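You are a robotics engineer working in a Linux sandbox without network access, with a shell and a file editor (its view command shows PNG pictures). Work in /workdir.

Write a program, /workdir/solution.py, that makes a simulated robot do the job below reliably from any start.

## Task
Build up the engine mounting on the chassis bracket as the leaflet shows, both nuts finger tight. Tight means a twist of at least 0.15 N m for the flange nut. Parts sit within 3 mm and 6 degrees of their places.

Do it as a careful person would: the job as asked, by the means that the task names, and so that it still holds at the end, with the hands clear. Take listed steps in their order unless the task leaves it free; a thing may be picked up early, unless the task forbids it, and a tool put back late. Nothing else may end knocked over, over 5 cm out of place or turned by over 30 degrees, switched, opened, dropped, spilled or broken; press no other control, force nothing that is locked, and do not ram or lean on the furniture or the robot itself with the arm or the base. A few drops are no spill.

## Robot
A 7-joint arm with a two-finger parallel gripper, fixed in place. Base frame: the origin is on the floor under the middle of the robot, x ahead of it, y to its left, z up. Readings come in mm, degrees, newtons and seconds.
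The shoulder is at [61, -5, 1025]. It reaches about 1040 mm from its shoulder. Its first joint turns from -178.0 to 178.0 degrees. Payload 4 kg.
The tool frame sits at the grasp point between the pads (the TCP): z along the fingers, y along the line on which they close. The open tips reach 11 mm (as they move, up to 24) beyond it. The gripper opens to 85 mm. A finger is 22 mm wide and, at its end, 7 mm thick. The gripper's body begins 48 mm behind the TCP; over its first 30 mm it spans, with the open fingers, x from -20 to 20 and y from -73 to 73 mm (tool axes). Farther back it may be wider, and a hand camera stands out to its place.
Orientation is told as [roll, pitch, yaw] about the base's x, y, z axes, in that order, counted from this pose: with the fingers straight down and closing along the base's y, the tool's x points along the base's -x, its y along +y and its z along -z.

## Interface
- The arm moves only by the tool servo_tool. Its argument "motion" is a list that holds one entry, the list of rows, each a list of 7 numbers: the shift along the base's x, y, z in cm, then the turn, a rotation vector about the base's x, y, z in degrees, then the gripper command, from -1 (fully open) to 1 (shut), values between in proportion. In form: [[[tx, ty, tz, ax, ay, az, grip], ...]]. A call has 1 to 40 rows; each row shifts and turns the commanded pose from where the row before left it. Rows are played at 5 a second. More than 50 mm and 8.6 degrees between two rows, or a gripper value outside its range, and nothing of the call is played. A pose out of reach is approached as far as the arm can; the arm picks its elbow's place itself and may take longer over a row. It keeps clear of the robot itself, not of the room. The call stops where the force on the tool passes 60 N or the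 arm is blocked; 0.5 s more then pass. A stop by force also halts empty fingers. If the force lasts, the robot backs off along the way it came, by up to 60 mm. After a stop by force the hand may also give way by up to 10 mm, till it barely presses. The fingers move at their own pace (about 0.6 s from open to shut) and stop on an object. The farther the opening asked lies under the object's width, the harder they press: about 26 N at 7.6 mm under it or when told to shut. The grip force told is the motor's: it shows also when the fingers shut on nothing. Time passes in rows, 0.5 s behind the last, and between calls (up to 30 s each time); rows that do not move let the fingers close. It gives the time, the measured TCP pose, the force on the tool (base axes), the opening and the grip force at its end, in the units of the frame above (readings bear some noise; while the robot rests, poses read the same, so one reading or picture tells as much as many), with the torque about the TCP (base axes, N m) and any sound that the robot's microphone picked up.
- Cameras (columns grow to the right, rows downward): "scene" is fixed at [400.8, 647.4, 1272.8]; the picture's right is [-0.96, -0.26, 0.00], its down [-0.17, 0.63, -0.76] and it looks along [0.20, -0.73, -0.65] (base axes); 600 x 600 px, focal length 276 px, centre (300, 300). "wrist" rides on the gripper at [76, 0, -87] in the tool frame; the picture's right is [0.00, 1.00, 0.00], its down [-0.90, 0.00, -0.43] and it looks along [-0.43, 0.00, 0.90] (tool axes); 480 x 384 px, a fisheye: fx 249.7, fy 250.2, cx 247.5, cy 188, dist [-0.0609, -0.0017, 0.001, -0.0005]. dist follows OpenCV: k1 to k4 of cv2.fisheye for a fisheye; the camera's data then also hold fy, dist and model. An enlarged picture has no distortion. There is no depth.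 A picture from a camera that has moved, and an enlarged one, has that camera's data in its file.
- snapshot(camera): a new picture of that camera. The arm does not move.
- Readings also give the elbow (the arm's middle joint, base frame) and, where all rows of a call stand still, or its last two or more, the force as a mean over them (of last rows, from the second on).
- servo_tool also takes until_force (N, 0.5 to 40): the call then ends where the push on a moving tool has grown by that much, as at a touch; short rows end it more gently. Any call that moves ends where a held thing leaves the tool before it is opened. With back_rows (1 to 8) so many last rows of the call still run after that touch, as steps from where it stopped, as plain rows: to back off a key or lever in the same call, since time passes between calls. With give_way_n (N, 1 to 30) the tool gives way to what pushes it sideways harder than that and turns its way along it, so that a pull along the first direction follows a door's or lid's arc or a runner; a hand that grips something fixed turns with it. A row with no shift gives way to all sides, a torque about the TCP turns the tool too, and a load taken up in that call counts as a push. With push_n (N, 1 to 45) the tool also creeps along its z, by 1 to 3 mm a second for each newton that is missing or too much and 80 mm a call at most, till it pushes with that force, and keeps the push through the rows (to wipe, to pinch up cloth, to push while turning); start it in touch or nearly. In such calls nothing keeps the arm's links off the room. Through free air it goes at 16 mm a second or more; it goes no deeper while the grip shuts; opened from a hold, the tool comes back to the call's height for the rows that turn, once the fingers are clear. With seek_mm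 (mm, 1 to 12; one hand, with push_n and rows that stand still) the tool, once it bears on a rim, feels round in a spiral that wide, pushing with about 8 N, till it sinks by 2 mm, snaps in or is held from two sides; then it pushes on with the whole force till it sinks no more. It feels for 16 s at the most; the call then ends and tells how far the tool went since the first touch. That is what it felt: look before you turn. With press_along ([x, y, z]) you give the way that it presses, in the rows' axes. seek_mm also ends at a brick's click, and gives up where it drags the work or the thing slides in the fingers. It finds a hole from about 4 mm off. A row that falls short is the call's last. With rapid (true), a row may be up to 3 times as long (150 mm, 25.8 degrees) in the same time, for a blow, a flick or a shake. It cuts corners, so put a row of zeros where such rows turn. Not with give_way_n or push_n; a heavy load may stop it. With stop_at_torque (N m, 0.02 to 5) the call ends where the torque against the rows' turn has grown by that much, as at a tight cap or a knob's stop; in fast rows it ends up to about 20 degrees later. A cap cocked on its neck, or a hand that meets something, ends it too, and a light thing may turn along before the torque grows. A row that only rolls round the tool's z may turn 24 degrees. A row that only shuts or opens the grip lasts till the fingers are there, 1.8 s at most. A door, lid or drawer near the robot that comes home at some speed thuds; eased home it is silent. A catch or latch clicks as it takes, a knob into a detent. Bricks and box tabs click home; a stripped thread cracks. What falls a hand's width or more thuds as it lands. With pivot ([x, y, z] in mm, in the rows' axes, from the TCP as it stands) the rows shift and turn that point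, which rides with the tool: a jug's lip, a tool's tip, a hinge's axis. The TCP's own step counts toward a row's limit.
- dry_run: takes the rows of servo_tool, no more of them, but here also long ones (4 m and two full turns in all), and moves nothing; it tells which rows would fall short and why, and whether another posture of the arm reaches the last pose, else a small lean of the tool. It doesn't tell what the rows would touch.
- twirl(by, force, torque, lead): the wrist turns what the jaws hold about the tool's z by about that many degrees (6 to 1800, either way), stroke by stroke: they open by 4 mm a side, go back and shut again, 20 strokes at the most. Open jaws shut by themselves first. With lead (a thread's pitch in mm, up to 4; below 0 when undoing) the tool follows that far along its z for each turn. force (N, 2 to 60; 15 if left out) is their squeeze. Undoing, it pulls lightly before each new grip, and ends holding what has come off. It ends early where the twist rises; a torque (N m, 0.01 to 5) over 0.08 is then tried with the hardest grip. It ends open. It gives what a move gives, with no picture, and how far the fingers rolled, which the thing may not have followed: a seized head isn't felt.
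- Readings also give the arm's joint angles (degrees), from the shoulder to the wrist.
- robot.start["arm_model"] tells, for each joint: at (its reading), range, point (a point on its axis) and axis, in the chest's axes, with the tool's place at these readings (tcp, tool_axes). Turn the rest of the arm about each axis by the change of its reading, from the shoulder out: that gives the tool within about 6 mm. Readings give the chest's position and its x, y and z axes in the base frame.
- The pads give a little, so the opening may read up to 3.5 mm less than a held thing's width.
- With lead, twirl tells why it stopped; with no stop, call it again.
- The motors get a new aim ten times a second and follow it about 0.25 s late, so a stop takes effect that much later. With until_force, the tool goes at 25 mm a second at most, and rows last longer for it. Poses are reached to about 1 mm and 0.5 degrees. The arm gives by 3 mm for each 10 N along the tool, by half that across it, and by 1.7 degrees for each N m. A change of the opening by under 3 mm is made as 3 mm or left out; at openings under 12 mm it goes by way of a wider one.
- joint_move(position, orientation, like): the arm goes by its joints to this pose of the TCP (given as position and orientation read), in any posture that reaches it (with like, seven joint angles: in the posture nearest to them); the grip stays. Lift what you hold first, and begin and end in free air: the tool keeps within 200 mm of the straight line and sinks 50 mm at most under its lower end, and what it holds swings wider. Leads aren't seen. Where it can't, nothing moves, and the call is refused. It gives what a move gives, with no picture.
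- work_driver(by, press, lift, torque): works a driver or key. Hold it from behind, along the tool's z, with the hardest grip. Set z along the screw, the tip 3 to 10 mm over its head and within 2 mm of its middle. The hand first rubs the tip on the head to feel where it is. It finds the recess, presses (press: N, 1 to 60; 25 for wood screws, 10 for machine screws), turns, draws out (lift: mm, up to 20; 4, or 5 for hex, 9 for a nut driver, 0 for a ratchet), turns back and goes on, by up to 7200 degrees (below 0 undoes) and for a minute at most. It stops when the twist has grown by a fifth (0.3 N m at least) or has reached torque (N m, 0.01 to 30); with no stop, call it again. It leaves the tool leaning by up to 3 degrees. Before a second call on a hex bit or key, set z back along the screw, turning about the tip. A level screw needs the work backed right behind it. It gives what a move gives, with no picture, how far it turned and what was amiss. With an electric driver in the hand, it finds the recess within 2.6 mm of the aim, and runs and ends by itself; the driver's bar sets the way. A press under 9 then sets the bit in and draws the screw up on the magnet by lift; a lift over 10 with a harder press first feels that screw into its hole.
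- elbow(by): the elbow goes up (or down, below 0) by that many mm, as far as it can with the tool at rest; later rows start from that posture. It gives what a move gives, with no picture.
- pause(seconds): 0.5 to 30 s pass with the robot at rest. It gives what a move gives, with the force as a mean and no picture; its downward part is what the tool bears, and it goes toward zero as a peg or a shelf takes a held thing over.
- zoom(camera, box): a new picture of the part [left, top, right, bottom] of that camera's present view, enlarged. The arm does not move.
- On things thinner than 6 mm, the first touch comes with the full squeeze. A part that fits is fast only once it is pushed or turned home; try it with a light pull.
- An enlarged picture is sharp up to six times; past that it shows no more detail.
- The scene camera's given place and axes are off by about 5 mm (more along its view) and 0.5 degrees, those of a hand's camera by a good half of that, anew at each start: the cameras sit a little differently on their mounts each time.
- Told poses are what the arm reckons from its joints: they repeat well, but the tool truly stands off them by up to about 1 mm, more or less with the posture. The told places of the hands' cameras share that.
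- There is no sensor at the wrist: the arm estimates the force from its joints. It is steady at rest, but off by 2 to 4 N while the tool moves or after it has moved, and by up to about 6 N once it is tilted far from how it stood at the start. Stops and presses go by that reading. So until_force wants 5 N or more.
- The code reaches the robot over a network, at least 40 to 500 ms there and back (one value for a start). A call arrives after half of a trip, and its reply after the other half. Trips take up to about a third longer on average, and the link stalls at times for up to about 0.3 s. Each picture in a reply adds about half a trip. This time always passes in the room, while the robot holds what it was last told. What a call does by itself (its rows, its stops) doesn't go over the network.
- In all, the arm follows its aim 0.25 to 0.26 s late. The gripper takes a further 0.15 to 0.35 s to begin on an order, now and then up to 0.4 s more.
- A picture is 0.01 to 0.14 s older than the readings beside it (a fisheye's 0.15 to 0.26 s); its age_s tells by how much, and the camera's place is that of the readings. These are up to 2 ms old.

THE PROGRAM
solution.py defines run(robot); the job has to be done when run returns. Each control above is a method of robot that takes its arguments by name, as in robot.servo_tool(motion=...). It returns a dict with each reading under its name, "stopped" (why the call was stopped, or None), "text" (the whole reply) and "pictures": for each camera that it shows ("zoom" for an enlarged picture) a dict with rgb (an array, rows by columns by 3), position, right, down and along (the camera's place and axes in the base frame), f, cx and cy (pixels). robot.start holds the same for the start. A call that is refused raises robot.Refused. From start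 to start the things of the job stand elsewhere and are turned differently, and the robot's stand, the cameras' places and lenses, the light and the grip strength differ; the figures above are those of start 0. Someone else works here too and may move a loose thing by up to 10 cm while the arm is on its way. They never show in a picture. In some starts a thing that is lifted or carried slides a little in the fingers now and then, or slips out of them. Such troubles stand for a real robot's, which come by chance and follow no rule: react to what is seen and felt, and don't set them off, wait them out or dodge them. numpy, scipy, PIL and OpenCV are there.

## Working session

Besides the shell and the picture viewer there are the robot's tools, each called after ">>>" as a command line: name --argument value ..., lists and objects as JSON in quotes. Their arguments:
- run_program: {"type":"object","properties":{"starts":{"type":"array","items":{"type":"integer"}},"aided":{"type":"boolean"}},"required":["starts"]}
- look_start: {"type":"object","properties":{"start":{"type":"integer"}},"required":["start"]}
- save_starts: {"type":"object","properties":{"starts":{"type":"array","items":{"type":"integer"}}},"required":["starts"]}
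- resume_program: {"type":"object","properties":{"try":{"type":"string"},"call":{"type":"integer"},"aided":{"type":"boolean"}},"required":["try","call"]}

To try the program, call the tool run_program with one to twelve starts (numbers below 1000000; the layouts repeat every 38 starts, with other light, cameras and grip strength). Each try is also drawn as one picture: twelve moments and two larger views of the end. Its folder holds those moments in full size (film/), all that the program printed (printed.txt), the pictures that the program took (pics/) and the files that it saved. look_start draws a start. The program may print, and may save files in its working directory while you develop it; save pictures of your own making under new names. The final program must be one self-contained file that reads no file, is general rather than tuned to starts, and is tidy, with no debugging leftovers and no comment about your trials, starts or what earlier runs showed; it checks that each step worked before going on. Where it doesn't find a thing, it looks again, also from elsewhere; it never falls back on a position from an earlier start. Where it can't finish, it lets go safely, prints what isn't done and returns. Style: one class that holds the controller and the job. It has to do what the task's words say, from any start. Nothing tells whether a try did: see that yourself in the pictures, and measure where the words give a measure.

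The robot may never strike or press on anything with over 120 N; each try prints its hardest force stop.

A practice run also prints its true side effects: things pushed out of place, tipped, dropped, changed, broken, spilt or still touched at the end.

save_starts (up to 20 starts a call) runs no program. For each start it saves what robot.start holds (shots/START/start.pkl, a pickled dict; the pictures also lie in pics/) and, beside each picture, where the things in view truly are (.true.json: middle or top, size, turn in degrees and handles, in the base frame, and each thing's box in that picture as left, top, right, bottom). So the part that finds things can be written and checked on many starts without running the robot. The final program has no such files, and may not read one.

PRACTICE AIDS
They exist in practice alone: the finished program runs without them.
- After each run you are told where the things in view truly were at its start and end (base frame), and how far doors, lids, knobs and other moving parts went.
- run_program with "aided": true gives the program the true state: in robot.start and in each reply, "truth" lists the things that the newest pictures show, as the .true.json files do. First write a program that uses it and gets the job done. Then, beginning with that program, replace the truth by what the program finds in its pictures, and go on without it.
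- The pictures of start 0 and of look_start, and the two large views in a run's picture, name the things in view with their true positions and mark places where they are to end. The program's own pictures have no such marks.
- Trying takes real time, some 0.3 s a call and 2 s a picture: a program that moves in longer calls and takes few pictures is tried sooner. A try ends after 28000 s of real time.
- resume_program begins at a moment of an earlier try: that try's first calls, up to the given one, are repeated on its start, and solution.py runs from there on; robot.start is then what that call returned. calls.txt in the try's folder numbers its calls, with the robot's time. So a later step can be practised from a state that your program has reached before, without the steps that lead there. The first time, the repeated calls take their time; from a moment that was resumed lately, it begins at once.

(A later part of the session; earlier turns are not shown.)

```bash
cd /workdir; sed -n 480,930p solution.py
```

```text
                looks.append(found)
        owners, rays, looks = np.array(owners), np.concatenate(rays), np.concatenate(looks)
        groups = cv2.FlannBasedMatcher().knnMatch(looks, looks, 6)
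        pairs = np.array([(m.queryIdx, m.trainIdx) for group in groups for m in group[:-1]
                          if m.distance < 0.85 * group[-1].distance]).T
        eyes, axes = (np.array([p["told"][i] for p in pictures])[owners[pairs]] for i in (0, 1))
        moved = np.linalg.norm(eyes[0] - eyes[1], axis=1) > 20
        return eyes[:, moved], axes[:, moved], rays[pairs][:, moved]

    @staticmethod
    def parallax(matches, error, level):
        """How far apart each pair of rays meets the bench, for a given mount error and bench height."""
        eyes, axes, rays = matches
        eyes = eyes + axes @ error[:3]
        rays = np.einsum("...ij,...j->...i", axes, rays @ spin(error[3:], 1.0).T)
        spots = eyes[..., :2] + rays[..., :2] * (level - eyes[..., 2:]) / rays[..., 2:]
        return spots[0] - spots[1]

    def rough_level(self, pictures):
        matches = self.matched_rays(pictures)
        levels = pictures[0]["eye"][2] - np.arange(200, 700, 2.0)
        votes = [np.sum(np.linalg.norm(self.parallax(matches, self.mount_error, level), axis=1) < 0.8)
                 for level in levels]
        return levels[np.argmax(votes)] if max(votes) > 60 else None

    def calibrate(self, pictures):
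        """Finds the error of the camera's mount and the bench's height that make the pictures agree."""
        matches, guess = self.matched_rays(pictures), np.r_[self.mount_error, self.level]
        for limit, scale in ((15.0, 2.0), (4.0, 0.5), (1.5, 0.4)):
            close = np.linalg.norm(self.parallax(matches, guess[:6], guess[6]), axis=1) < limit
            chosen = [entry[:, close] for entry in matches]
            guess = least_squares(lambda x: self.parallax(chosen, x[:6], x[6]).ravel(), guess,
                                  loss="cauchy", f_scale=scale).x
        self.mount_error, self.level = guess[:6], guess[6]
        for picture in pictures:
            self.place_camera(picture)

    # ---- models

    @staticmethod
    def circle(radius, height, x=0.0):
        """Points of a level circle, each followed by its tangent."""
        turn = np.linspace(0, 2 * np.pi, int(16 + 2 * radius), endpoint=False)
        c, s = np.cos(turn), np.sin(turn)
        return np.c_[x + radius * c, radius * s, height + 0 * c, -s, c, 0 * c]

    @staticmethod
    def line(start, end):
        """Points of a line, each followed by its tangent."""
        run = np.subtract(end, start)
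        points = np.linspace(start, end, int(np.linalg.norm(run) / 1.5) + 3)[1:-1]
        return np.c_[points, np.tile(run / np.linalg.norm(run), (len(points), 1))]

    @staticmethod
    def solid(kind, points):
        """Which points, in the part's own frame, lie inside it."""
        x, y, z = np.moveaxis(points, -1, 0)
        if kind == "foot":
            off = abs(x) - SPAN / 2
            plate = (np.hypot(np.maximum(off, 0), y) < FOOT_END) & (np.hypot(off, y) > FOOT_HOLE) & (z < FOOT_PLATE)
            return (plate | (abs(points) < LUG).all(-1)) & (z > 0)
        section = np.zeros((640, 320), np.uint8)
        cv2.fillPoly(section, [np.round(10 * np.array(PROFILES[kind]) + (0, 10)).astype(np.int32)], 1)
        section = cv2.erode(section, np.ones((5, 5), np.uint8))
        return section[np.clip(10 * z + 10, 0, 639).astype(int), np.clip(10 * np.hypot(x, y), 0, 319).astype(int)] > 0

    def creases(self, kind, eye):
        """The part's edges, with the outlines of its walls as seen from the eye, in its own frame."""
        if kind == "foot":
            found, aslant = [], eye[2] < 0.5 * abs(eye[1])
            for side, z in product((-1, 1), (0, FOOT_PLATE)):
                rim = self.circle(FOOT_END, z, side * SPAN / 2)
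                found.append(self.circle(FOOT_HOLE, z, side * SPAN / 2))
                if z or aslant:
                    found += [rim[abs(rim[:, 0]) > SPAN / 2],
                              self.line(*[(x, side * FOOT_END, z) for x in (-SPAN / 2, SPAN / 2)])[::2]]
            for x, y in ((1, 1), (1, -1), (-1, -1), (-1, 1)):
                found.append(self.line(LUG * (x, y, 1), LUG * (y, -x, 1)))
                if aslant:
                    found.append(self.line(LUG * (x, y, 1), LUG * (x, y, 0) + FOOT_PLATE * UP))
            return np.concatenate(found)
        profile = PROFILES[kind]
        found = [self.circle(r, z) for r, z in profile if r > 0]
        if kind == "nut":
            return np.concatenate(found[:4] + found[6:])
        for (r0, z0), (r1, z1) in zip(profile, profile[1:]):
            if z1 - z0 > 11 and np.hypot(*eye[:2]) > 2 * r0:
                for side in (-1, 1):
                    out = flat(bearing(eye) + side * np.degrees(np.arccos(r0 / np.hypot(*eye[:2]))))
                    found.append(self.line(r0 * out + z0 * UP, r1 * out + z1 * UP))
        return np.concatenate(found)

    def outline(self, part):
        return part.place + self.creases(part.kind, UP)[::3, :3] @ part.axes.T

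    @staticmethod
    def behind_fingers(picture, points):
        place, axes, width = picture["hand"]
        eye, points = (picture["eye"] - place) @ axes, (points - place) @ axes
        hidden = np.zeros(len(points), bool)
        for x in (12.0, 0.0, -12.0):
            share = (eye[0] - x) / np.maximum(eye[0] - points[:, 0], 1e-3)
            _, y, z = (eye + share[:, None] * (points - eye)).T
            hidden |= (share < 1) & (z < fingertip(width) + 1) & ((abs(y) > width / 2 - 1) | (z < -46))
        return hidden

    @staticmethod
    def project(picture, points):
        seen = (points - picture["eye"]) @ picture["axes"] @ picture["K"].T
        return seen[..., :2] / np.maximum(seen[..., 2:], 1e-3)

    def visible_creases(self, kind, place, axes, picture):
        """The edge points that nothing hides in this picture, with the edge directions to expect there."""
        creases = self.creases(kind, (picture["eye"] - place) @ axes)
        points = place + creases[:, :3] @ axes.T
        sight = picture["eye"] - points
        sight /= np.linalg.norm(sight, axis=1, keepdims=True)
        rays = points[:, None] + np.geomspace(0.5, 80, 50)[:, None] * sight[:, None]
        hidden = self.behind_fingers(picture, points)
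        for other in [Part(kind, place, axes)] + self.built + self.studs * (kind != "stud"):
            if apart(other.place, place) < 70:
                hidden |= self.solid(other.kind, (rays - other.place) @ np.linalg.inv(other.axes).T).any(1)
        pixels = self.project(picture, points)
        keep = ~hidden & ((pixels > 3) & (pixels < np.array(picture["rgb"].shape[1::-1]) - 4)).all(1)
        dx, dy = (self.project(picture, points + creases[:, 3:] @ axes.T * 0.1) - pixels).T
        normals = 2 * np.arctan2(dx, -dy)[keep]
        return creases[keep, :3], np.c_[np.cos(normals), np.sin(normals)]

    def fit(self, part, pictures, shifts, turns=()):
        """Moves the part along the given shifts and turns, each about as long as the doubt, to match the pictures."""
        ways = np.array([(*way, 0, 0, 0) for way in shifts] + [(0, 0, 0, *way) for way in turns])
        random = np.random.default_rng(0)
        mean, spread = np.zeros(len(ways)), np.eye(len(ways))
        pivot = KINDS[part.kind].height / 2 * UP if part.kind in KINDS else UP

        def poses(amounts):
            steps = amounts @ ways
            axes = Rotation.from_rotvec(steps[..., 3:], degrees=True).as_matrix() @ part.axes
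            return part.place + steps[..., :3] + (part.axes - axes) @ pivot, axes

        def scores(amounts, views):
            places, axes = poses(amounts)
            total = np.zeros(len(amounts))
            for picture, field, points, normals in views:
                pixels = self.project(picture, places[:, None] + points @ axes.transpose(0, 2, 1))
                total += (cv2.remap(field, pixels.astype(np.float32), None, cv2.INTER_LINEAR) * normals).sum((1, 2))
            return total / max(sum(len(view[2]) for view in views), 40)

        def viewed(blur, power):
            views = []
            for picture in pictures:
                points, normals = self.visible_creases(part.kind, *poses(mean), picture)
                if len(points) > 10:
                    views.append((picture, self.picture_edges(picture, part.place, blur, power), points, normals))
            return views

        for blur, power, draws, rounds in ((0.6, 1.0, 150 * len(ways), 4), (0.1, 0.75, 60 * len(ways), 9)):
            views = viewed(blur, power)
            for _ in range(rounds):
                amounts = np.r_[random.multivariate_normal(mean, spread, draws), [mean]]
                merit = scores(amounts, views) * (1 - 0.006 * np.minimum((amounts ** 2).sum(1), 25))
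                best = amounts[np.argsort(-merit)[:draws // 10]]
                mean, spread = best[:len(best) // 3].mean(0), 1.5 * np.cov(best.T) + 1e-6 * np.eye(len(ways))
            mean, spread = best[0], spread + 0.005 * np.eye(len(ways))
        return Part(part.kind, *poses(mean), float(scores(mean[None], viewed(0.1, 1.0))[0]))

    def fit_standing(self, part, pictures, doubt):
        turns = [doubt * UP] if part.kind == "foot" or 45 < part.tilt < 135 else ()
        return self.fit(part, pictures, doubt * EYE[:2], turns)

    # ---- obstacles

    def stereo_points(self, left, right):
        """Points on and over the bench, from a pair of sweeps."""
        eye, base = left[0]["eye"], right[0]["eye"] - left[0]["eye"]
        height = eye[2] - self.level
        scale = 370 / height
        grid = self.grid(eye + 0.35 * height * flat(bearing(base) + 90), np.array([1.6, 0.95]) * height, scale,
                         bearing(base))
        sides = []
        for pictures in (left, right):
            image, mask = np.zeros(grid[2][::-1] + (3,), np.uint8), np.zeros(grid[2][::-1], np.uint8)
            for picture in pictures[::-1]:
                shades = np.clip((self.shades(picture) - 2.7) * 87, 0, 255).astype(np.uint8)
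                tile, seen = self.rectify(picture, shades, self.level, grid)
                image[seen > 0], mask = tile[seen > 0], mask | seen
            sides.append((image, cv2.erode(mask, np.ones((9, 9), np.uint8))))
        matcher = cv2.StereoSGBM_create(-40, 112, 5, 400, 3200, 1, 31, 12, 120, 1, cv2.STEREO_SGBM_MODE_HH4)
        padded = [np.pad(image, ((24, 24), (0, 0), (0, 0))) for image, _ in sides]
        shift = np.concatenate([matcher.compute(*(image[top:top + 168] for image in padded))[24:-24]
                                for top in range(0, grid[2][1], 120)]) / 16.0
        rows, columns = np.nonzero((shift > -4) & (sides[0][1] > 0))
        shift = shift[rows, columns]
        both = sides[1][1][rows, np.clip(columns - shift, 0, grid[2][0] - 1).astype(int)] > 0
        shift -= np.median(np.r_[shift[both & (shift < 1.2)], 0])
        feet = np.c_[np.c_[columns, rows, np.ones_like(rows)] @ grid[0].T, np.full(len(rows), self.level)]
        return (feet + (shift / (shift + np.hypot(*base[:2]) * scale))[:, None] * (eye - feet))[both]

    def cells(self, points):
        cells = np.round((points[..., :2] - self.middle[:2]) / 2).astype(int) + len(self.relief) // 2
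        return tuple(np.moveaxis(np.clip(cells, 0, len(self.relief) - 1), -1, 0)[::-1])

    def map_relief(self, left, right):
        if apart(left[0]["eye"], right[0]["eye"]) < 25:
            return
        points = self.stereo_points(left, right)
        fresh = np.full_like(self.relief, -99.0)
        np.maximum.at(fresh, self.cells(points), points[:, 2] - self.level)
        fresh = cv2.medianBlur(fresh, 3)
        tall = (self.relief > 60) & (fresh > 10)
        self.relief = np.where(tall, np.maximum(self.relief, fresh), np.where(fresh > -99, fresh, self.relief))

    def spread_relief(self, margin):
        """The greatest height within the margin of each cell."""
        return cv2.dilate(self.relief, cv2.getStructuringElement(cv2.MORPH_ELLIPSE, (int(margin) // 2 * 2 + 1,) * 2))

    def relief_at(self, points, margin):
        return self.spread_relief(margin)[self.cells(points)]

    def stamp(self, points, height, margin=0):
        """Sets the relief to a known height within the outline of the points."""
        hull = cv2.convexHull(np.c_[self.cells(points)[::-1]].astype(np.int32))
        cv2.fillConvexPoly(self.relief, hull, float(height))
        if margin:
            cv2.polylines(self.relief, [hull], True, float(height), margin)

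    def stamp_part(self, part):
        points = self.outline(part)
        heights = points[:, 2] - self.level
        if part.kind == "foot":
            lug = heights > heights.max() - 15
            self.stamp(points, heights[~lug].max())
            self.stamp(points[lug], heights.max(), 2)
        else:
            self.stamp(points, heights.max(), 3 * (part.kind in ("stud", "sleeve")))

    def stamp_assembly(self):
        bracket = self.seat("foot", 0, 0)
        for half, height in (((102, 61), FLANGE), ((100, 40), DECK)):
            corners = [(x * half[0], y * half[1], 0) for x in (-1, 1) for y in (-1, 1)]
            self.stamp(bracket.place + corners @ bracket.axes.T, height)
        for part in self.built + self.studs:
            self.stamp_part(part)

    @staticmethod
    @lru_cache
    def hand_points(*widths):
        """Points on the underside of the camera, the gripper and its fingers at these openings, in the tool frame."""
        boxes = [(-20, 20, -73, 73, -45), (-56, 46, -46, 46, -76), (40, 102, -26, 26, -74), (-48, 48, -48, 48, -140)]
        for width, side in product(widths, (-1, 1)):
            tip, inner = fingertip(width), width / 2
            boxes += [(-11, 11, side * inner, side * (inner + 7), tip),
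                      (-16, 16, side * inner, side * (inner + 22), tip - 30)]
        points = []
        for x0, x1, y0, y1, z in boxes:
            gap = 5 if z > -30 else 12
            xs, ys = (np.linspace(a, b, int(round(abs(b - a)) / gap) + 2) for a, b in ((x0, x1), (y0, y1)))
            points += [(x, y, z) for x in xs for y in ys]
            wall = (15, 35, 60, 90) if z < -70 else (15, 35)
            points += [(x, y, z - up) for x in (x0, x1) for y in ys[::2] for up in wall]
        return np.array(points)

    def headroom(self, points):
        """How far the points have to rise to pass well over the relief."""
        return (self.level + 12 + np.maximum(self.relief_at(points, 18), 14) - points[..., 2]).max(-1)

    def room(self, points):
        """The sideways clearance of the points from the relief; below zero where they would touch."""
        heights = points[..., 2] - self.level
        room = 0
        for margin in (0, 2, 4, 6, 8, 10, 12, 14):
            relief = self.relief_at(points, margin)
            room = room + 2 * (heights > np.where(relief < 5.5, -1, relief + margin / 2)).all(-1)
        return room - 2

    # ---- finding things

    def find_bracket(self):
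        """Looks over the bench from one place after another till the bracket shows."""
        self.face_front()
        eye = np.r_[(self.shoulder + 400 * flat(self.azimuth(self.aim)))[:2], self.aim[2] + 150]
        step, visited = -30 if self.azimuth(eye) > 0 else 30, []
        for _ in range(12):
            heading = self.azimuth(eye)
            pictures = [picture for side in (25, -25)
                        for picture in self.sweep(eye + side * flat(heading + 90), heading, 18.0)]
            level = self.rough_level(pictures)
            step = step if abs(heading + step) < 85 else -step
            goal = self.shoulder + 550 * flat(heading + step)
            if level is not None:
                self.level = level
                score, angle, spot = self.best_bracket(pictures, eye + 100 * flat(heading))
                if score > 0.5 and abs(wrap(self.azimuth(spot) - heading)) < 15 or score > 0.62:
                    self.middle = np.r_[spot, level]
                    inward = angle + 90 + 180 * (abs(wrap(angle + 90 - self.azimuth(spot))) > 90)
                    self.inward, self.sideways = flat(inward), flat(inward + 90)
                    return
                if score > 0.3 and all(apart(spot, other) > 80 for other in visited):
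                    goal = spot
            visited.append(goal)
            reach = np.clip(apart(goal, self.shoulder) - 70, 330, 560)
            eye[:2] = (self.shoulder + reach * flat(np.clip(self.azimuth(goal), -80, 80)))[:2]
        raise Stuck("the bracket was not found")

    def best_bracket(self, pictures, around):
        """Score, bearing and place of the outline that is most like the bracket."""
        grid = self.grid(around, 600, 0.5)
        flanges, deck = (self.edge_field(pictures, self.level + height, grid) for height in (FLANGE - 2, DECK))
        found = []
        for angle in np.arange(0, 180, 2.0):
            score = (0.7 * self.box_score(deck, (99.5, 39.5), angle, 0.5, 2)
                     + 0.3 * self.box_score(flanges, (99.5, 60), angle, 0.5, 0))
            found += [(value, angle, spot) for value, spot in self.peaks(score, grid, -1, 1, 1)]
        return max(found, key=lambda entry: entry[0])

    def survey(self):
        """Views the bench round the bracket: calibrates, maps it and lists the parts. False if the studs are amiss."""
        stands = [(self.middle + u * self.sideways + n * self.inward, 370, slant)
                  for u, n, slant in ((-20, -50, 0), (-190, -50, 0), (-190, 150, 22), (90, 150, 22), (150, -50, 0))]
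        pairs = [self.stereo(*stand) for stand in stands]
        self.views = list(zip(stands, pairs))
        low = []
        for heading in (bearing(self.sideways), bearing(self.sideways) - 180):
            self.travel(self.middle + 260 * UP, self.hand_axes(heading))
            low += self.sweep(self.middle + 240 * UP + 76 * flat(heading), heading, 0)
            self.move(self.middle + 260 * UP, rest=0)
        pictures = [picture for pair in pairs for side in pair for picture in side]
        self.calibrate(pictures + low)
        self.middle[2] = self.level
        self.studs = [self.fit(Part("stud", self.middle + side * SPAN / 2 * self.sideways + DECK * UP, EYE),
                               low + pictures[:6], 4 * EYE[:2]) for side in (-1, 1)]
        if abs(apart(self.studs[0].place, self.studs[1].place) - SPAN) > 2:
            return False
        for number in (2, 3, 4, 1, 0):
            self.map_relief(*pairs[number])
        self.stamp_assembly()
        self.parts = self.detect(pictures, self.grid(self.middle, (540, 300), 1.0, bearing(self.sideways)))
        return True

    def detect(self, pictures, grid):
        """The parts that surely stand upright within the grid. All fits, also the poor ones, join the candidates."""
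        fields = {height: self.edge_field(pictures, self.level + height, grid) for height in (3, 8, 14, 21, 44)}
        found = []
        for name, kind in KINDS.items():
            score = np.mean([self.ring_score(fields[height], radius) for radius, height in kind.rings], axis=0)
            spots = [np.r_[spot, self.level] for _, spot in self.peaks(score, grid, 0.35, 20, 6)]
            guesses = [Part(name, spot, EYE) for spot in spots]
            if name == "foot":
                guesses = [Part(name, (a + b) / 2, spin(UP, bearing(b - a))) for a, b in combinations(spots, 2)
                           if abs(apart(a, b) - SPAN) < 4]
            for guess in guesses:
                showing = [p for p in pictures if (abs(self.project(p, guess.place + 10 * UP) - 240) < 235).all()]
                showing.sort(key=lambda p: apart(p["eye"], guess.place))
                part = self.fit_standing(guess, showing[:4], 1.0)
                self.candidates.append(part)
                excess = self.relief_at(guess.place, kind.radius) - kind.height
                if part.rank > kind.least and (name == "foot" or -8 < excess < 14):
                    found.append(part)
        parts, feet = [], [part for part in self.parts if part.kind == "foot"]
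        for part in sorted(found, key=lambda p: -p.rank - KINDS[p.kind].radius / 50):
            if not any(other.covers(part.place) for other in parts + feet * (part.kind != "foot")):
                parts.append(part)
        return parts

    def scan(self, stand):
        """Looks at one stretch of the bench anew and updates the relief and the list of parts."""
        self.unflip_wrist()
        spot, (left, right) = stand[0], self.stereo(*stand)
        self.raise_elbow()
        self.map_relief(left, right)
        found = self.detect(left + right, self.grid(spot, (300, 170), 1.0, self.azimuth(spot) + 90))
        self.parts = found + [part for part in self.parts if apart(part.place, spot) > 90
                              and all(apart(part.place, other.place) > 15 for other in found)]
        for part in self.parts:
            if part.kind == "sleeve":
                self.stamp_part(part)
        self.stamp_assembly()
        return found, (left, right)

    def look_for(self, name):
        """An upright part of this kind, seen just now where it was listed or else anywhere on the bench."""
        def trust(part):
            return part.score - 0.3 * self.misses_of(part)

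        stops = [self.middle + u * self.sideways + n * self.inward
                 for u, n in ((0, -60), (-250, -60), (-460, -100), (-460, 120), (-200, 130), (100, 130), (270, 0))]
        self.candidates = []
        while True:
            known = [part for part in self.parts if part.kind == name and trust(part) > 0]
            if known:
                spot = max(known, key=trust).place
            elif stops:
                spot = stops.pop(0)
            else:
                return self.look_closer([part for part in self.candidates if part.kind == name and trust(part) > 0.1])
            found, _ = self.scan((np.r_[spot[:2], self.level], 330, 0))
            near = [part for part in found if part.kind == name and apart(part.place, spot) < 130 and trust(part) > 0]
            if near:
                return max(near, key=trust)

    def look_closer(self, doubtful):
        """The first of these doubtful finds that close-ups from several sides bear out."""
        doubtful = [part for part in doubtful if part.score > 0.33 and self.plausible(part)
                    and not any(other.covers(part.place) and other.rank > 1.1 * part.rank for other in self.parts)]
        for _ in range(4):
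            if not doubtful:
                break
            part = max(doubtful, key=lambda found: found.score)
            doubtful = [other for other in doubtful if apart(other.place, part.place) > 15]
            pictures = self.views_of(part.kind, part.centre)
            seen = max((self.fit_standing(Part(name, part.place, part.axes), pictures, 2.0) for name in KINDS),
                       key=lambda found: found.score)
            if seen.kind == part.kind and seen.score > 0.45:
                self.scan((seen.place, 330, 0))
                return seen
        return None

    def plausible(self, part):
        """Whether the part lies neither inside the bench or the bracket nor inside what is built in."""
        bracket = self.seat("foot", 0, 0)
        x, y, z = ((self.outline(part) - bracket.place) @ bracket.axes).T
        lattice = np.mgrid[-84:84:2.0, -28:28:2.0, 0.5:52:2.0].reshape(3, -1).T
        bulk = part.place + lattice[self.solid(part.kind, lattice)] @ part.axes.T
        overlap = sum(self.solid(other.kind, (bulk - other.place) @ other.axes).mean() for other in self.built)
        return (z > DECK * ((abs(x) < 95) & (abs(y) < 35)) - 8).all() and overlap < 0.15

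    def changes(self, before, after, reach):
        """The spots where both sweeps of a pair show edges that were not there before."""
        eye, base = after[0][0]["eye"], after[1][0]["eye"] - after[0][0]["eye"]
        grid = self.grid(eye, (520, 260), 1.0, bearing(base))
        sides = []
        for pictures in zip(before, after):
            fresh = np.zeros(grid[2][::-1], np.float32)
            for tiles in zip(*pictures):
                (old, seen), (new, shown) = (self.rectify(tile, self.shades(tile), self.level, grid) for tile in tiles)
                old, new = (np.sqrt(np.linalg.norm(self.edges(image, 0, 0), axis=2)) for image in (old, new))
                gain = np.clip(12 * (new - 1.3 * cv2.dilate(old, None) - 0.02), 0, 1)
                fresh = np.maximum(fresh, gain * cv2.erode(seen & shown, None))
            sides.append(cv2.GaussianBlur(fresh, (0, 0), 0.8))
        overlaps = np.array([sides[0] * np.roll(sides[1], shift, axis=1) for shift in range(13)])
        marked = (overlaps.max(0) > 0.2).astype(np.uint8)
        count, labels = cv2.connectedComponents(cv2.dilate(marked, np.ones((reach, reach), np.uint8)))
        found = []
        for label in range(1, count):
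            rows, columns = np.nonzero((labels == label) & (marked > 0))
            weights = overlaps[:, rows, columns].sum(1)
            spot = np.r_[grid[0] @ (*cv2.minEnclosingCircle(np.c_[columns, rows].astype(np.int32))[0], 1), self.level]
            share = np.argmax(weights) / (np.argmax(weights) + np.hypot(*base[:2]))
            found.append((weights.max(), spot + share * (eye - spot)))
        found.sort(key=lambda entry: -entry[0])
        return [spot for weight, spot in found[:5] if weight > 12]
```

```bash
cd /workdir; sed -n 930,1381p solution.py
```

```text
        return [spot for weight, spot in found[:5] if weight > 12]

    def views_of(self, name, spot):
        """Close-ups of a part at a spot, from up to four sides."""
        self.unflip_wrist()
        heading, pictures = self.azimuth(spot), []
        radius = 110 if name == "foot" else np.hypot(KINDS[name].radius, KINDS[name].height / 2) + 25
        self.opening = 85.0
        for across, back in ((0, 10), (120, 30), (0, 140), (-120, 30), (0, -110), (120, 140), (-120, 140), (0, 230)):
            axes = self.hand_axes(heading, np.clip(12 + back / 8, 0, 40))
            point = spot + across * flat(heading + 90) - back * flat(heading) + 250 * UP - axes @ self.mount
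            point[2] += max(0, self.headroom(point + self.hand_points(self.opening) @ axes.T))
            if len(pictures) < 4 and self.reachable(point, axes):
                self.travel(point, axes)
                pictures.append(self.close_up(spot, radius))
        return pictures

    def slide(self, name, spot, axes, heights, picture, field):
        """The part in this attitude, at the place near the spot and the height that match the picture's edges best."""
        rises = (self.level + np.array(heights) - spot[2]) / (picture["eye"] - spot)[2]
        middles = spot + rises[:, None] * (picture["eye"] - spot)
        points, normals = (entries[::2] for entries in self.visible_creases(name, middles.mean(0), axes, picture))
        if len(points) < 10:
            return Part(name, spot, axes)
        places = (middles[:, None] + np.mgrid[-45:46:2.5, -45:46:2.5, :1].reshape(3, -1).T).reshape(-1, 3)
        pixels = self.project(picture, places[:, None] + points @ axes.T).astype(np.float32)
        scores = (cv2.remap(field, pixels, None, cv2.INTER_LINEAR) * normals).sum((1, 2)) / max(len(points), 40)
        return Part(name, places[np.argmax(scores)], axes, scores.max())

    def rough_poses(self, name, spot, pictures, shifts):
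        """Fits that start from all the ways in which the part may lie near the spot."""
        if name == "foot":
            field = self.picture_edges(pictures[0], spot, 1.3)
            return [self.slide(name, spot, spin(UP, heading) @ spin(EYE[1], pitch) @ spin(EYE[0], roll), heights,
                               pictures[0], field)
                    for pitch, roll, heights in FOOT_LIES for heading in range(0, 360 if pitch or roll else 180, 4)]
        attitudes = [spin(UP, heading) @ spin(EYE[1], tilt) for tilt in range(0, 91 if name == "sleeve" else 181, 30)
                     for heading in np.linspace(0, 360, int(1 + 13 * np.sin(np.radians(tilt))), endpoint=False)]
        return [self.fit(Part(name, spot - KINDS[name].height / 2 * axes[:, 2], axes), pictures, shifts, 8 * axes.T[:2])
                for axes in attitudes]

    def find_pose(self, name, spot, pictures):
        """The best fit of a part, whichever way up it lies: right at the spot, or else farther off."""
        def merit(part):
            return part.score + self.plausible(part)

        ray, fits = (pictures[0]["eye"] - spot) / np.linalg.norm(pictures[0]["eye"] - spot), []
        for reach, views in ((3, pictures[:2]), (10, pictures[:2][::-1])):
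            found = self.rough_poses(name, spot, views, [*reach * EYE[:2], 12 * ray])
            found.sort(key=lambda part: -part.score)
            for keep, doubt in ((10, 1.0), (3, 0.4)):
                found = [self.fit(part, pictures, doubt * np.array([EYE[0], EYE[1], 7 * ray]),
                                  8 * doubt * part.axes.T[:3 if name == "foot" else 2]) for part in found[:keep]]
                found.sort(key=merit, reverse=True)
            fits.append(found[0])
            if merit(found[0]) > 1.7:
                break
        best = max(fits, key=merit)
        return best.upended() if name == "sleeve" and best.tilt > 90 else best

    def suspects(self, name, near):
        """Spots where a lost part may lie, the likeliest first."""
        yield from [spot for spot in self.hints if apart(spot, near) < 20]
        order = sorted(self.views[1:], key=lambda view: apart(view[0][0], near))
        for stand, before in self.views[:1] + order:
            spots = self.changes(before, self.scan(stand)[1], 41 if name == "foot" else 13)
            yield from sorted(spots, key=lambda spot: apart(spot, near))
            yield from self.hints

    def find_fallen(self, name, near):
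        """Searches for a part that has fallen. After three failed picks of one, it looks once for a better find."""
        tried, found = [], None
        for spot in self.suspects(name, near):
            if all(np.linalg.norm(spot - other) > 12 for other in tried):
                tried.append(spot)
                pictures = self.views_of(name, spot)
                part = self.find_pose(name, spot, pictures) if pictures else None
                if part and part.score > 0.55 and self.plausible(part):
                    found = part
                    if self.misses_of(part) != 3:
                        break
        if found:
            self.scan((np.r_[found.centre[:2], self.level], 330, 0))
        return found

    def misses_of(self, part):
        return sum(apart(part.place, spot) < 10 for spot in self.misses)

    def find(self, name, lost):
        if lost is None:
            part = self.look_for(name) or self.find_fallen(name, self.middle)
        else:
            part = self.find_fallen(name, lost) or self.look_for(name)
        if not part:
            raise Stuck(f"no {name} was found")
        return part

    # ---- picking

    def grasp_pose(self, stand, tips, width, heading, lean=0.0, corner=None):
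        """The tool pose for a grip. The corner tells how far from their middle the pads' ends cross the part's axis."""
        axes = self.hand_axes(heading, lean)
        if corner is None:
            sag = 8 * abs(axes[2, 0])
            extra = min(sag, 0.3 * tips)
            corner, tips = (sag - extra) / (axes[2, 0] or 1), tips + extra
        point = tips * UP - axes @ (-corner, 0, fingertip(width))
        return stand.place + stand.axes @ point, stand.axes @ axes

    def grips(self, part):
        """The ways to take a part as it lies: the frame it stands in, fingertip height, width and heading."""
        kind = KINDS[part.kind]
        if part.kind == "foot" and part.tilt <= 45:
            return [(part, kind.tips, kind.width, heading) for heading in (0, 180)]
        if part.kind == "foot":
            along, across = part.axes[:, 0], flat(bearing(part.axes[:, 0]) - 90)
            axes = np.c_[across, along, np.cross(across, along)]
            stand = Part(part.kind, part.place + 35 * part.axes[:, 2] - 12 * axes[:, 2], axes)
            return [(stand, 2.5, 2 * LUG[0], heading) for heading in (0, 180)]
        if not 45 < part.tilt < 135:
            stand = part.upended() if part.tilt > 90 else part
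            return [(stand, kind.tips, kind.width, heading) for heading in range(0, 360, 10)]
        base = np.r_[part.centre[:2], self.outline(part)[:, 2].min()]
        stand = Part(part.kind, base, spin(UP, bearing(part.axes[:, 2])))
        return [(stand, tips, width, heading) for tips in ((2.5, 5.5) if kind.radius < 20 else (12,))
                for width, heading in ((kind.width, 0), (kind.height, 90), (kind.width, 180), (kind.height, 270))]

    def righting(self, name, axis):
        """The lean that brings a held axis most nearly upright, and the tilt that is then left."""
        axis = -axis if name == "sleeve" and axis[2] > 0 else axis
        lean = np.clip(np.degrees(np.arctan2(axis[0], -axis[2])), -42, 50)
        return lean, np.degrees(np.arccos(np.clip(self.hand_axes(0, lean)[2] @ axis, -1, 1)))

    def plan_grasp(self, part):
        """The best roomy grasp, or else a narrow one with the pads' corners that disregards low relief."""
        outline = self.outline(part)
        self.stamp(outline, outline[:, 2].min() - self.level - 2, 6)
        if part.kind == "foot" and part.tilt > 45:
            plate = outline[(outline - part.place) @ part.axes[:, 2] < FOOT_PLATE + 1]
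            self.stamp(plate, plate[:, 2].max() - self.level)
        for low, gaps, corners in ((0, (16, 9), (None,)), (15, (9, 4), (-9, -5, 0, 5, 9))):
            self.relief[self.relief < low] = 0
            for other in self.parts:
                if 15 < apart(other.place, part.place) < 130 and other.score > 0.7:
                    self.stamp_part(other)
            self.stamp_assembly()
            plan = self.choose(list(self.grasps(part, gaps, corners)))
            if plan:
                return plan
        return None

    def grasps(self, part, gaps, corners):
        """Plans for all grips and leans: cost, tool pose, points of the hand, width and spare opening."""
        leans = (0, 5, 10, 15, 20, 26, 33, 40, 48, 55, -5, -10, -15, -20, -26)
        for (stand, tips, width, heading), lean, gap, corner in product(self.grips(part), leans, gaps, corners):
            point, axes = self.grasp_pose(stand, tips + 1.5 * (corner is not None), width, heading, lean, corner)
            cost = 0.9 * abs(lean) + 4 * (lean != 0)
            if part.tilt > 45:
                cost = 0.6 * self.righting(part.kind, part.axes[:, 2] @ axes)[1] + 0.1 * abs(lean) + tips
            cost += sum(12 * max(np.trace(axes.T @ turned) - 2, 0) for there, turned in self.tried
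                        if apart(point, there) < 15)
            if axes[2, 2] < -0.55 and axes[2, 0] > -0.6:
                body = self.hand_points(width, width + gap)
                yield cost + 2 * abs(corner or 0) - gap / 3, point, axes, body, width, gap

    def choose(self, plans):
        """The best of the plans (cost, point, axes, points of the body, ...) that has room and is in reach."""
        merits = [merit for first in range(0, len(plans), 200) for merit in self.merits(plans[first:first + 200])]
        return plans[np.argmax(merits)] if np.isfinite(merits).any() else None

    def merits(self, plans):
        costs, points, axes, bodies = (np.array(entries) for entries in list(zip(*plans))[:4])
        bodies = points[:, None] + bodies @ axes.transpose(0, 2, 1)
        rooms, rises = self.room(bodies), np.maximum(self.headroom(bodies), 100)
        twists = abs(wrap(np.array(list(map(self.heading, axes))) - list(map(self.azimuth, points))))
        allowed = ((rooms >= 0) & (twists <= 140) & self.reachable(points, axes)
                   & self.reachable(points + rises[:, None] * UP, axes))
        return np.where(allowed, 3 * np.minimum(rooms, 8) + rooms - costs - 0.02 * twists, -np.inf)

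    def look_at(self, part):
        kind = KINDS[part.kind]
        radius = 85 if part.kind == "foot" else np.hypot(kind.radius, kind.height / 2) + 10
        return [self.close_up(part.centre, radius)]

    def pick(self, part):
        """Hovers, looks again, grips and measures how the part sits in the hand. Tells whether it is held."""
        plan = self.plan_grasp(part)
        if not plan:
            return False
        _, point, axes, _, self.gauge, gap = plan
        self.tried.append((point, axes))
        self.opening = self.gauge + gap
        rise = self.outline(part)[:, 2].max() + 25 - (point + self.hand_points(self.gauge) @ axes.T)[:, 2].min()
        along_pads = (UP - axes[2, 1] * axes[:, 1]) / (1 - axes[2, 1] ** 2)
        if not self.travel(point + rise * along_pads, axes):
            return False
        pictures = self.look_at(part)
        seen = self.fit_standing(part, pictures, 2.0)
        if seen.score < max(0.5 * part.score, 0.8 * self.fit_standing(part.upended(), pictures, 2.0).score):
            return False
        turn = seen.axes @ part.axes.T
        point, axes = seen.place + turn @ (point - part.place), turn @ axes
        self.move(point + (self.aim[2] - 10 - point[2]) * along_pads, axes, rest=1)
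        if self.move(point, pace=5, until_force=9):
            self.settle(point)
            self.jaws(self.gauge - 5 if "rubber" in part.kind else 0)
            if self.holding:
                self.held = self.in_hand(self.fit_standing(self.squeezed(seen), self.look_at(seen), 1.0))
                self.parts = [other for other in self.parts if apart(other.place, seen.place) > 15]
                self.origin = self.aim, self.aim_axes
                if abs(seen.place[2] - self.level) < 1:
                    self.spots.append(seen.place)
                self.move(self.aim + 15 * UP, pace=8, rest=1)
                return True
            self.jaws(self.gauge + gap)
        self.move(self.aim + 50 * along_pads)
        return False

    def squeezed(self, part):
        """The part as the fingers flatten it."""
        ratio = min((self.width + 0.6) / self.gauge, 1.0) if "rubber" in part.kind else 1.0
        across = self.axes[:, 1]
        return Part(part.kind, part.place, (EYE + (ratio - 1) * np.outer(across, across)) @ part.axes)

    def in_hand(self, part):
        left, _, right = np.linalg.svd(part.axes)
        return Part(part.kind, (part.place - self.position) @ self.axes, self.axes.T @ left @ right, part.score)

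    def in_room(self, part):
        return Part(part.kind, self.position + self.axes @ part.place, self.axes @ part.axes, part.score)

    @property
    def holding(self):
        return self.reading["grip_force"] > 1.5 and abs(self.width - self.gauge) < 7

    def stand_up(self):
        """Sets the held part down on a free spot, as nearly upright as the hand can turn it."""
        self.move(self.aim + 10 * UP)
        self.check_held()
        held, outline = self.held, self.outline(self.held)
        best = self.righting(held.kind, held.axes[:, 2])[0] * (abs(held.axes[1, 2]) < 0.7)
        body = np.r_[outline, self.hand_points(self.width + 13)]
        cluttered = self.spread_relief(0.8 * KINDS[held.kind].height) > 5.5
        plans = []
        for spot in self.spots:
            crowding = 0.05 * self.relief_at(spot, 90) + 0.15 * max(apart(spot, self.shoulder) - 630, 0)
            for twist, share in product(range(-135, 136, 15), (1.0, 0.85, 0.7, 0.5, 0.0)):
                axes = self.hand_axes(self.azimuth(spot) + twist, share * best)
                point = np.r_[(spot - axes @ held.centre)[:2], self.level - (body @ axes.T)[:, 2].min()]
                outward = axes @ held.axes[:, 2] @ flat(self.azimuth(spot))
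                hazard = cluttered[self.cells(point + outline @ axes.T)].any()
                plans.append(((1 - share) * abs(best) + 4 * outward + crowding + 10 * hazard, point, axes, body))
        plan = self.choose(plans)
        if plan:
            self.origin = plan[1:3]
        self.set_down()

    def set_down(self):
        point, axes = self.origin
        self.travel(point + 15 * UP, axes)
        self.move(point - 3 * UP, pace=2, until_force=6)
        self.hints = [self.in_room(self.held).centre]
        self.let_go()

    def check_held(self):
        """Measures anew how the part sits in the fingers. Tells whether it was seen there."""
        part = self.squeezed(self.in_room(self.held))
        pictures = self.look_at(part)
        x, y, _ = self.axes.T
        ray = part.centre - pictures[0]["eye"]
        ray /= np.linalg.norm(ray)
        fits = []
        for doubt in (1.0, 2.0, 3.5):
            fits.append(self.fit(part, pictures, [1.5 * doubt * np.cross(ray, y), 0.3 * y, 1.2 * doubt * ray],
                                 [0.7 * x, 2.5 * doubt * y]))
            fits[-1].score -= 0.03 * (doubt - 1)
            if fits[-1].score > 0.7:
                break
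        best = max(fits, key=lambda found: found.score)
        if best.score > 0.4:
            self.held = self.in_hand(best)
        return best.score > 0.4

    # ---- placing

    def seat(self, name, number, height):
        """A part on stud number 0 or 1, with its base at this height over the bench."""
        line = self.studs[1].place - self.studs[0].place
        middle = self.studs[0].place + line / 2 if name == "foot" else self.studs[number].place
        return Part(name, np.r_[middle[:2], self.level + height], spin(UP, bearing(line)))

    def stud_heading(self):
        heading = bearing(self.studs[1].place - self.studs[0].place)
        return heading + 180 * (abs(wrap(heading - self.azimuth(self.middle))) > 90)

    def holding_pose(self, goal, heading):
        """The tool pose that holds the part upright with its base at the goal."""
        axes = self.hand_axes(heading)
        axes = Rotation.align_vectors([UP], [axes @ self.held.axes[:, 2]])[0].as_matrix() @ axes
        return goal - axes @ self.held.place, axes

    def plan_placing(self, goal):
        """The heading that leaves the hand most room at the goal."""
        along = self.stud_heading()
        body = self.hand_points(self.width + 13)
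        body = body[body[:, 2] < fingertip(self.width) - 25]
        plan = self.choose([(abs(turn) / 15, *self.holding_pose(goal, along + turn), body, along + turn)
                            for turn in range(-180, 180, 180 if self.held.kind == "foot" else 15)])
        return plan[-1] if plan else along

    def put_on(self, number):
        """Lowers the held part over its stud and lets go, if it goes down far enough."""
        name = self.held.kind
        rest = STUD_END if name == "nut" else KINDS[name].seat
        hover = self.seat(name, number, STUD_TOP + 7).place
        heading = self.plan_placing(self.seat(name, number, rest).place)
        for attempt in range(3):
            if attempt and name != "foot":
                self.travel(*self.holding_pose(hover + 20 * UP - (KINDS[name].radius + 22) * flat(heading), heading))
                self.sight_stud(number)
                hover = self.seat(name, number, STUD_TOP + 7).place
            if not (self.travel(*self.holding_pose(hover, heading)) and self.line_up(hover, heading)):
                return False
            top = self.aim
            self.move(top - (STUD_TOP + 12 - rest) * UP, pace=3, until_force=9)
            gap = self.in_room(self.held).place[2] - self.level - rest
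            if gap < 2.8 or "rubber" in name and gap + rest < SLEEVE_TOP + 1.5:
                self.let_go()
                return True
            self.move(top + 8 * UP, pace=6, until_force=15)
        return False

    def line_up(self, hover, heading):
        """Brings the part, as it is seen in the fingers, over its stud."""
        for _ in range(3):
            if not self.check_held():
                return False
            point, axes = self.holding_pose(hover, heading)
            if apart(point, self.position) < 0.45 and abs(point[2] - self.position[2]) < 3:
                break
            self.settle(point, axes)
        return True

    def sight_stud(self, number):
        end = self.close_up(self.seat("stud", number, STUD_TOP - 6).place, 20)
        self.studs[number] = self.fit(self.studs[number], [end], 1.5 * EYE[:2])

    def let_go(self):
        self.held = None
        self.jaws(self.width + 13)
        self.move(np.r_[self.aim[:2], max(self.aim[2] + 25, self.level + 125)], pace=15, rest=1)

    def sits(self, name, number, height):
        """Looks whether the part is on its stud at this height."""
        part = self.seat(name, number, height)
        self.opening = 70
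        self.travel(self.seat(name, number, 135).place, self.hand_axes(self.stud_heading()))
        found = self.fit(part, self.look_at(part), [0.5 * EYE[0], 0.5 * EYE[1], 1.5 * UP])
        return found.score > 0.45 and apart(found.place, part.place) < 2.5 and abs(found.place - part.place)[2] < 3.5

    def twirl(self, number, height, by, torque):
        """Turns the nut. Tells how far the fingers rolled and whether the twist reached the torque."""
        self.opening = KINDS["nut"].width + 13
        stand = Part("nut", self.seat("nut", number, height).place, EYE)
        point, axes = self.grasp_pose(stand, KINDS["nut"].tips, KINDS["nut"].width, self.stud_heading())
        self.move(point + 15 * UP, axes)
        self.move(point, pace=5, until_force=9)
        self.settle(point)
        self.reading = self.robot.twirl(by=by, lead=PITCH, force=15, torque=torque)
        self.aim, self.aim_axes, self.opening = self.position, self.axes, self.width
        rolled, tight = abs(self.reading["fingers rolled"]), "torque" in (self.reading["stopped"] or "")
        self.move(self.aim + 15 * UP, pace=8, rest=1)
        return rolled, tight

    def tighten(self, number):
        """Runs the nut down till it is seen seated and a second try meets the torque again."""
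        seat, height = KINDS["nut"].seat, STUD_END
        for torque in (0.3, 0.3, 0.3, 0.3, 0.25, 0.25, 0.22, 0.22):
            rolled, tight = self.twirl(number, height, 720, torque)
            height = max(height - PITCH * rolled / 360, seat)
            if tight and self.sits("nut", number, seat):
                if self.twirl(number, seat, 120, 0.22)[1]:
                    return
        raise Stuck("the nut did not come tight")

    # ---- the job

    def build_in(self, name, number):
        """Finds, fetches and seats one part, and goes after it again if it is moved, slips or lies askew."""
        height = STUD_END if name == "nut" else KINDS[name].seat
        goal, lost = self.seat(name, number, height), None
        for _ in range(12):
            part = self.find(name, lost)
            if np.linalg.norm(part.centre - goal.centre) < 2.5 and part.tilt < 5:
                break
            self.hints = [part.centre]
            try:
                if not self.pick(part):
                    self.misses.append(part.place)
                    lost = None if lost is None else part.centre
                    continue
                if part.tilt > 45 or not self.put_on(number):
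                    self.stand_up()
                    lost = self.hints[0]
                    continue
            except Dropped:
                self.held = None
            lost = self.position
            if apart(lost, goal.place) < 60 and self.sits(name, number, height):
                break
            self.views[5:] = self.views[:1]  # kept in case this part is only found after its twin is built in
        else:
            raise Stuck(f"the {name} could not be put in")
        if name == "nut":
            self.tighten(number)
        self.built.append(self.seat(name, number, KINDS[name].seat))
        self.stamp_assembly()
        if name not in ("foot", "nut"):
            self.sight_stud(number)
        self.views[0] = self.views[0][0], self.stereo(*self.views[0][0])

    def stand_back(self):
        """Sets down whatever is still held and lifts the hand clear."""
        if self.held:
            with suppress(Dropped):
                self.set_down()
            self.held = None
        self.opening = float(np.clip(self.width, self.opening, 85))
        self.move(np.r_[self.aim[:2], max(self.aim[2], self.level + 200)], pace=20)

    def get_bearings(self):
        for _ in range(3):
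            self.find_bracket()
            if self.survey():
                return
        raise Stuck("the studs were not found")

    def job(self):
        steps = [(name, number) for name in KINDS for number in range(1 if name == "foot" else 2)]
        try:
            self.get_bearings()
            while steps:
                self.build_in(*steps[0])
                steps.pop(0)
        except (Stuck, self.robot.Refused) as reason:
            print(f"Stopped: {reason}. Not done:", ", ".join(f"{name} {number + 1}" for name, number in steps))
        finally:
            self.stand_back()


def run(robot):
    Fitter(robot).job()
```

```bash
cd /workdir; head -30 runs/049_start31/calls.txt; ls runs/049_start31/pics | head; cat runs/049_start31/pics/$(ls runs/049_start31/pics | grep json | sed -n 20p); nproc
```

```text
1 1.3 s servo_tool
2 2.6 s servo_tool
3 8.0 s servo_tool
4 8.2 s zoom
5 8.6 s zoom
6 9.0 s zoom
7 10.9 s servo_tool
8 11.2 s zoom
9 11.6 s zoom
10 12.0 s zoom
11 28.9 s servo_tool
12 31.3 s servo_tool
13 31.6 s zoom
14 31.9 s zoom
15 32.3 s zoom
16 34.2 s servo_tool
17 34.5 s zoom
18 34.9 s zoom
19 35.3 s zoom
20 37.4 s servo_tool
21 37.6 s zoom
22 38.0 s zoom
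23 38.4 s zoom
24 40.3 s servo_tool
25 40.6 s zoom
26 41.0 s zoom
27 41.3 s zoom
28 43.5 s servo_tool
29 45.0 s servo_tool
30 45.3 s zoom
000_scene.json
000_scene.png
000_wrist.json
000_wrist.png
005_zoom.json
005_zoom.png
006_zoom.json
006_zoom.png
007_zoom.json
007_zoom.png
{"position": [651.7, 84.2, 1091.1], "right": [0.1814, -0.9834, -0.003], "down": [-0.938, -0.174, 0.2997], "along": [-0.2953, -0.0516, -0.954], "f": 453.8, "cx": -205.2, "cy": 421.0, "age_s": 0.216}2
```

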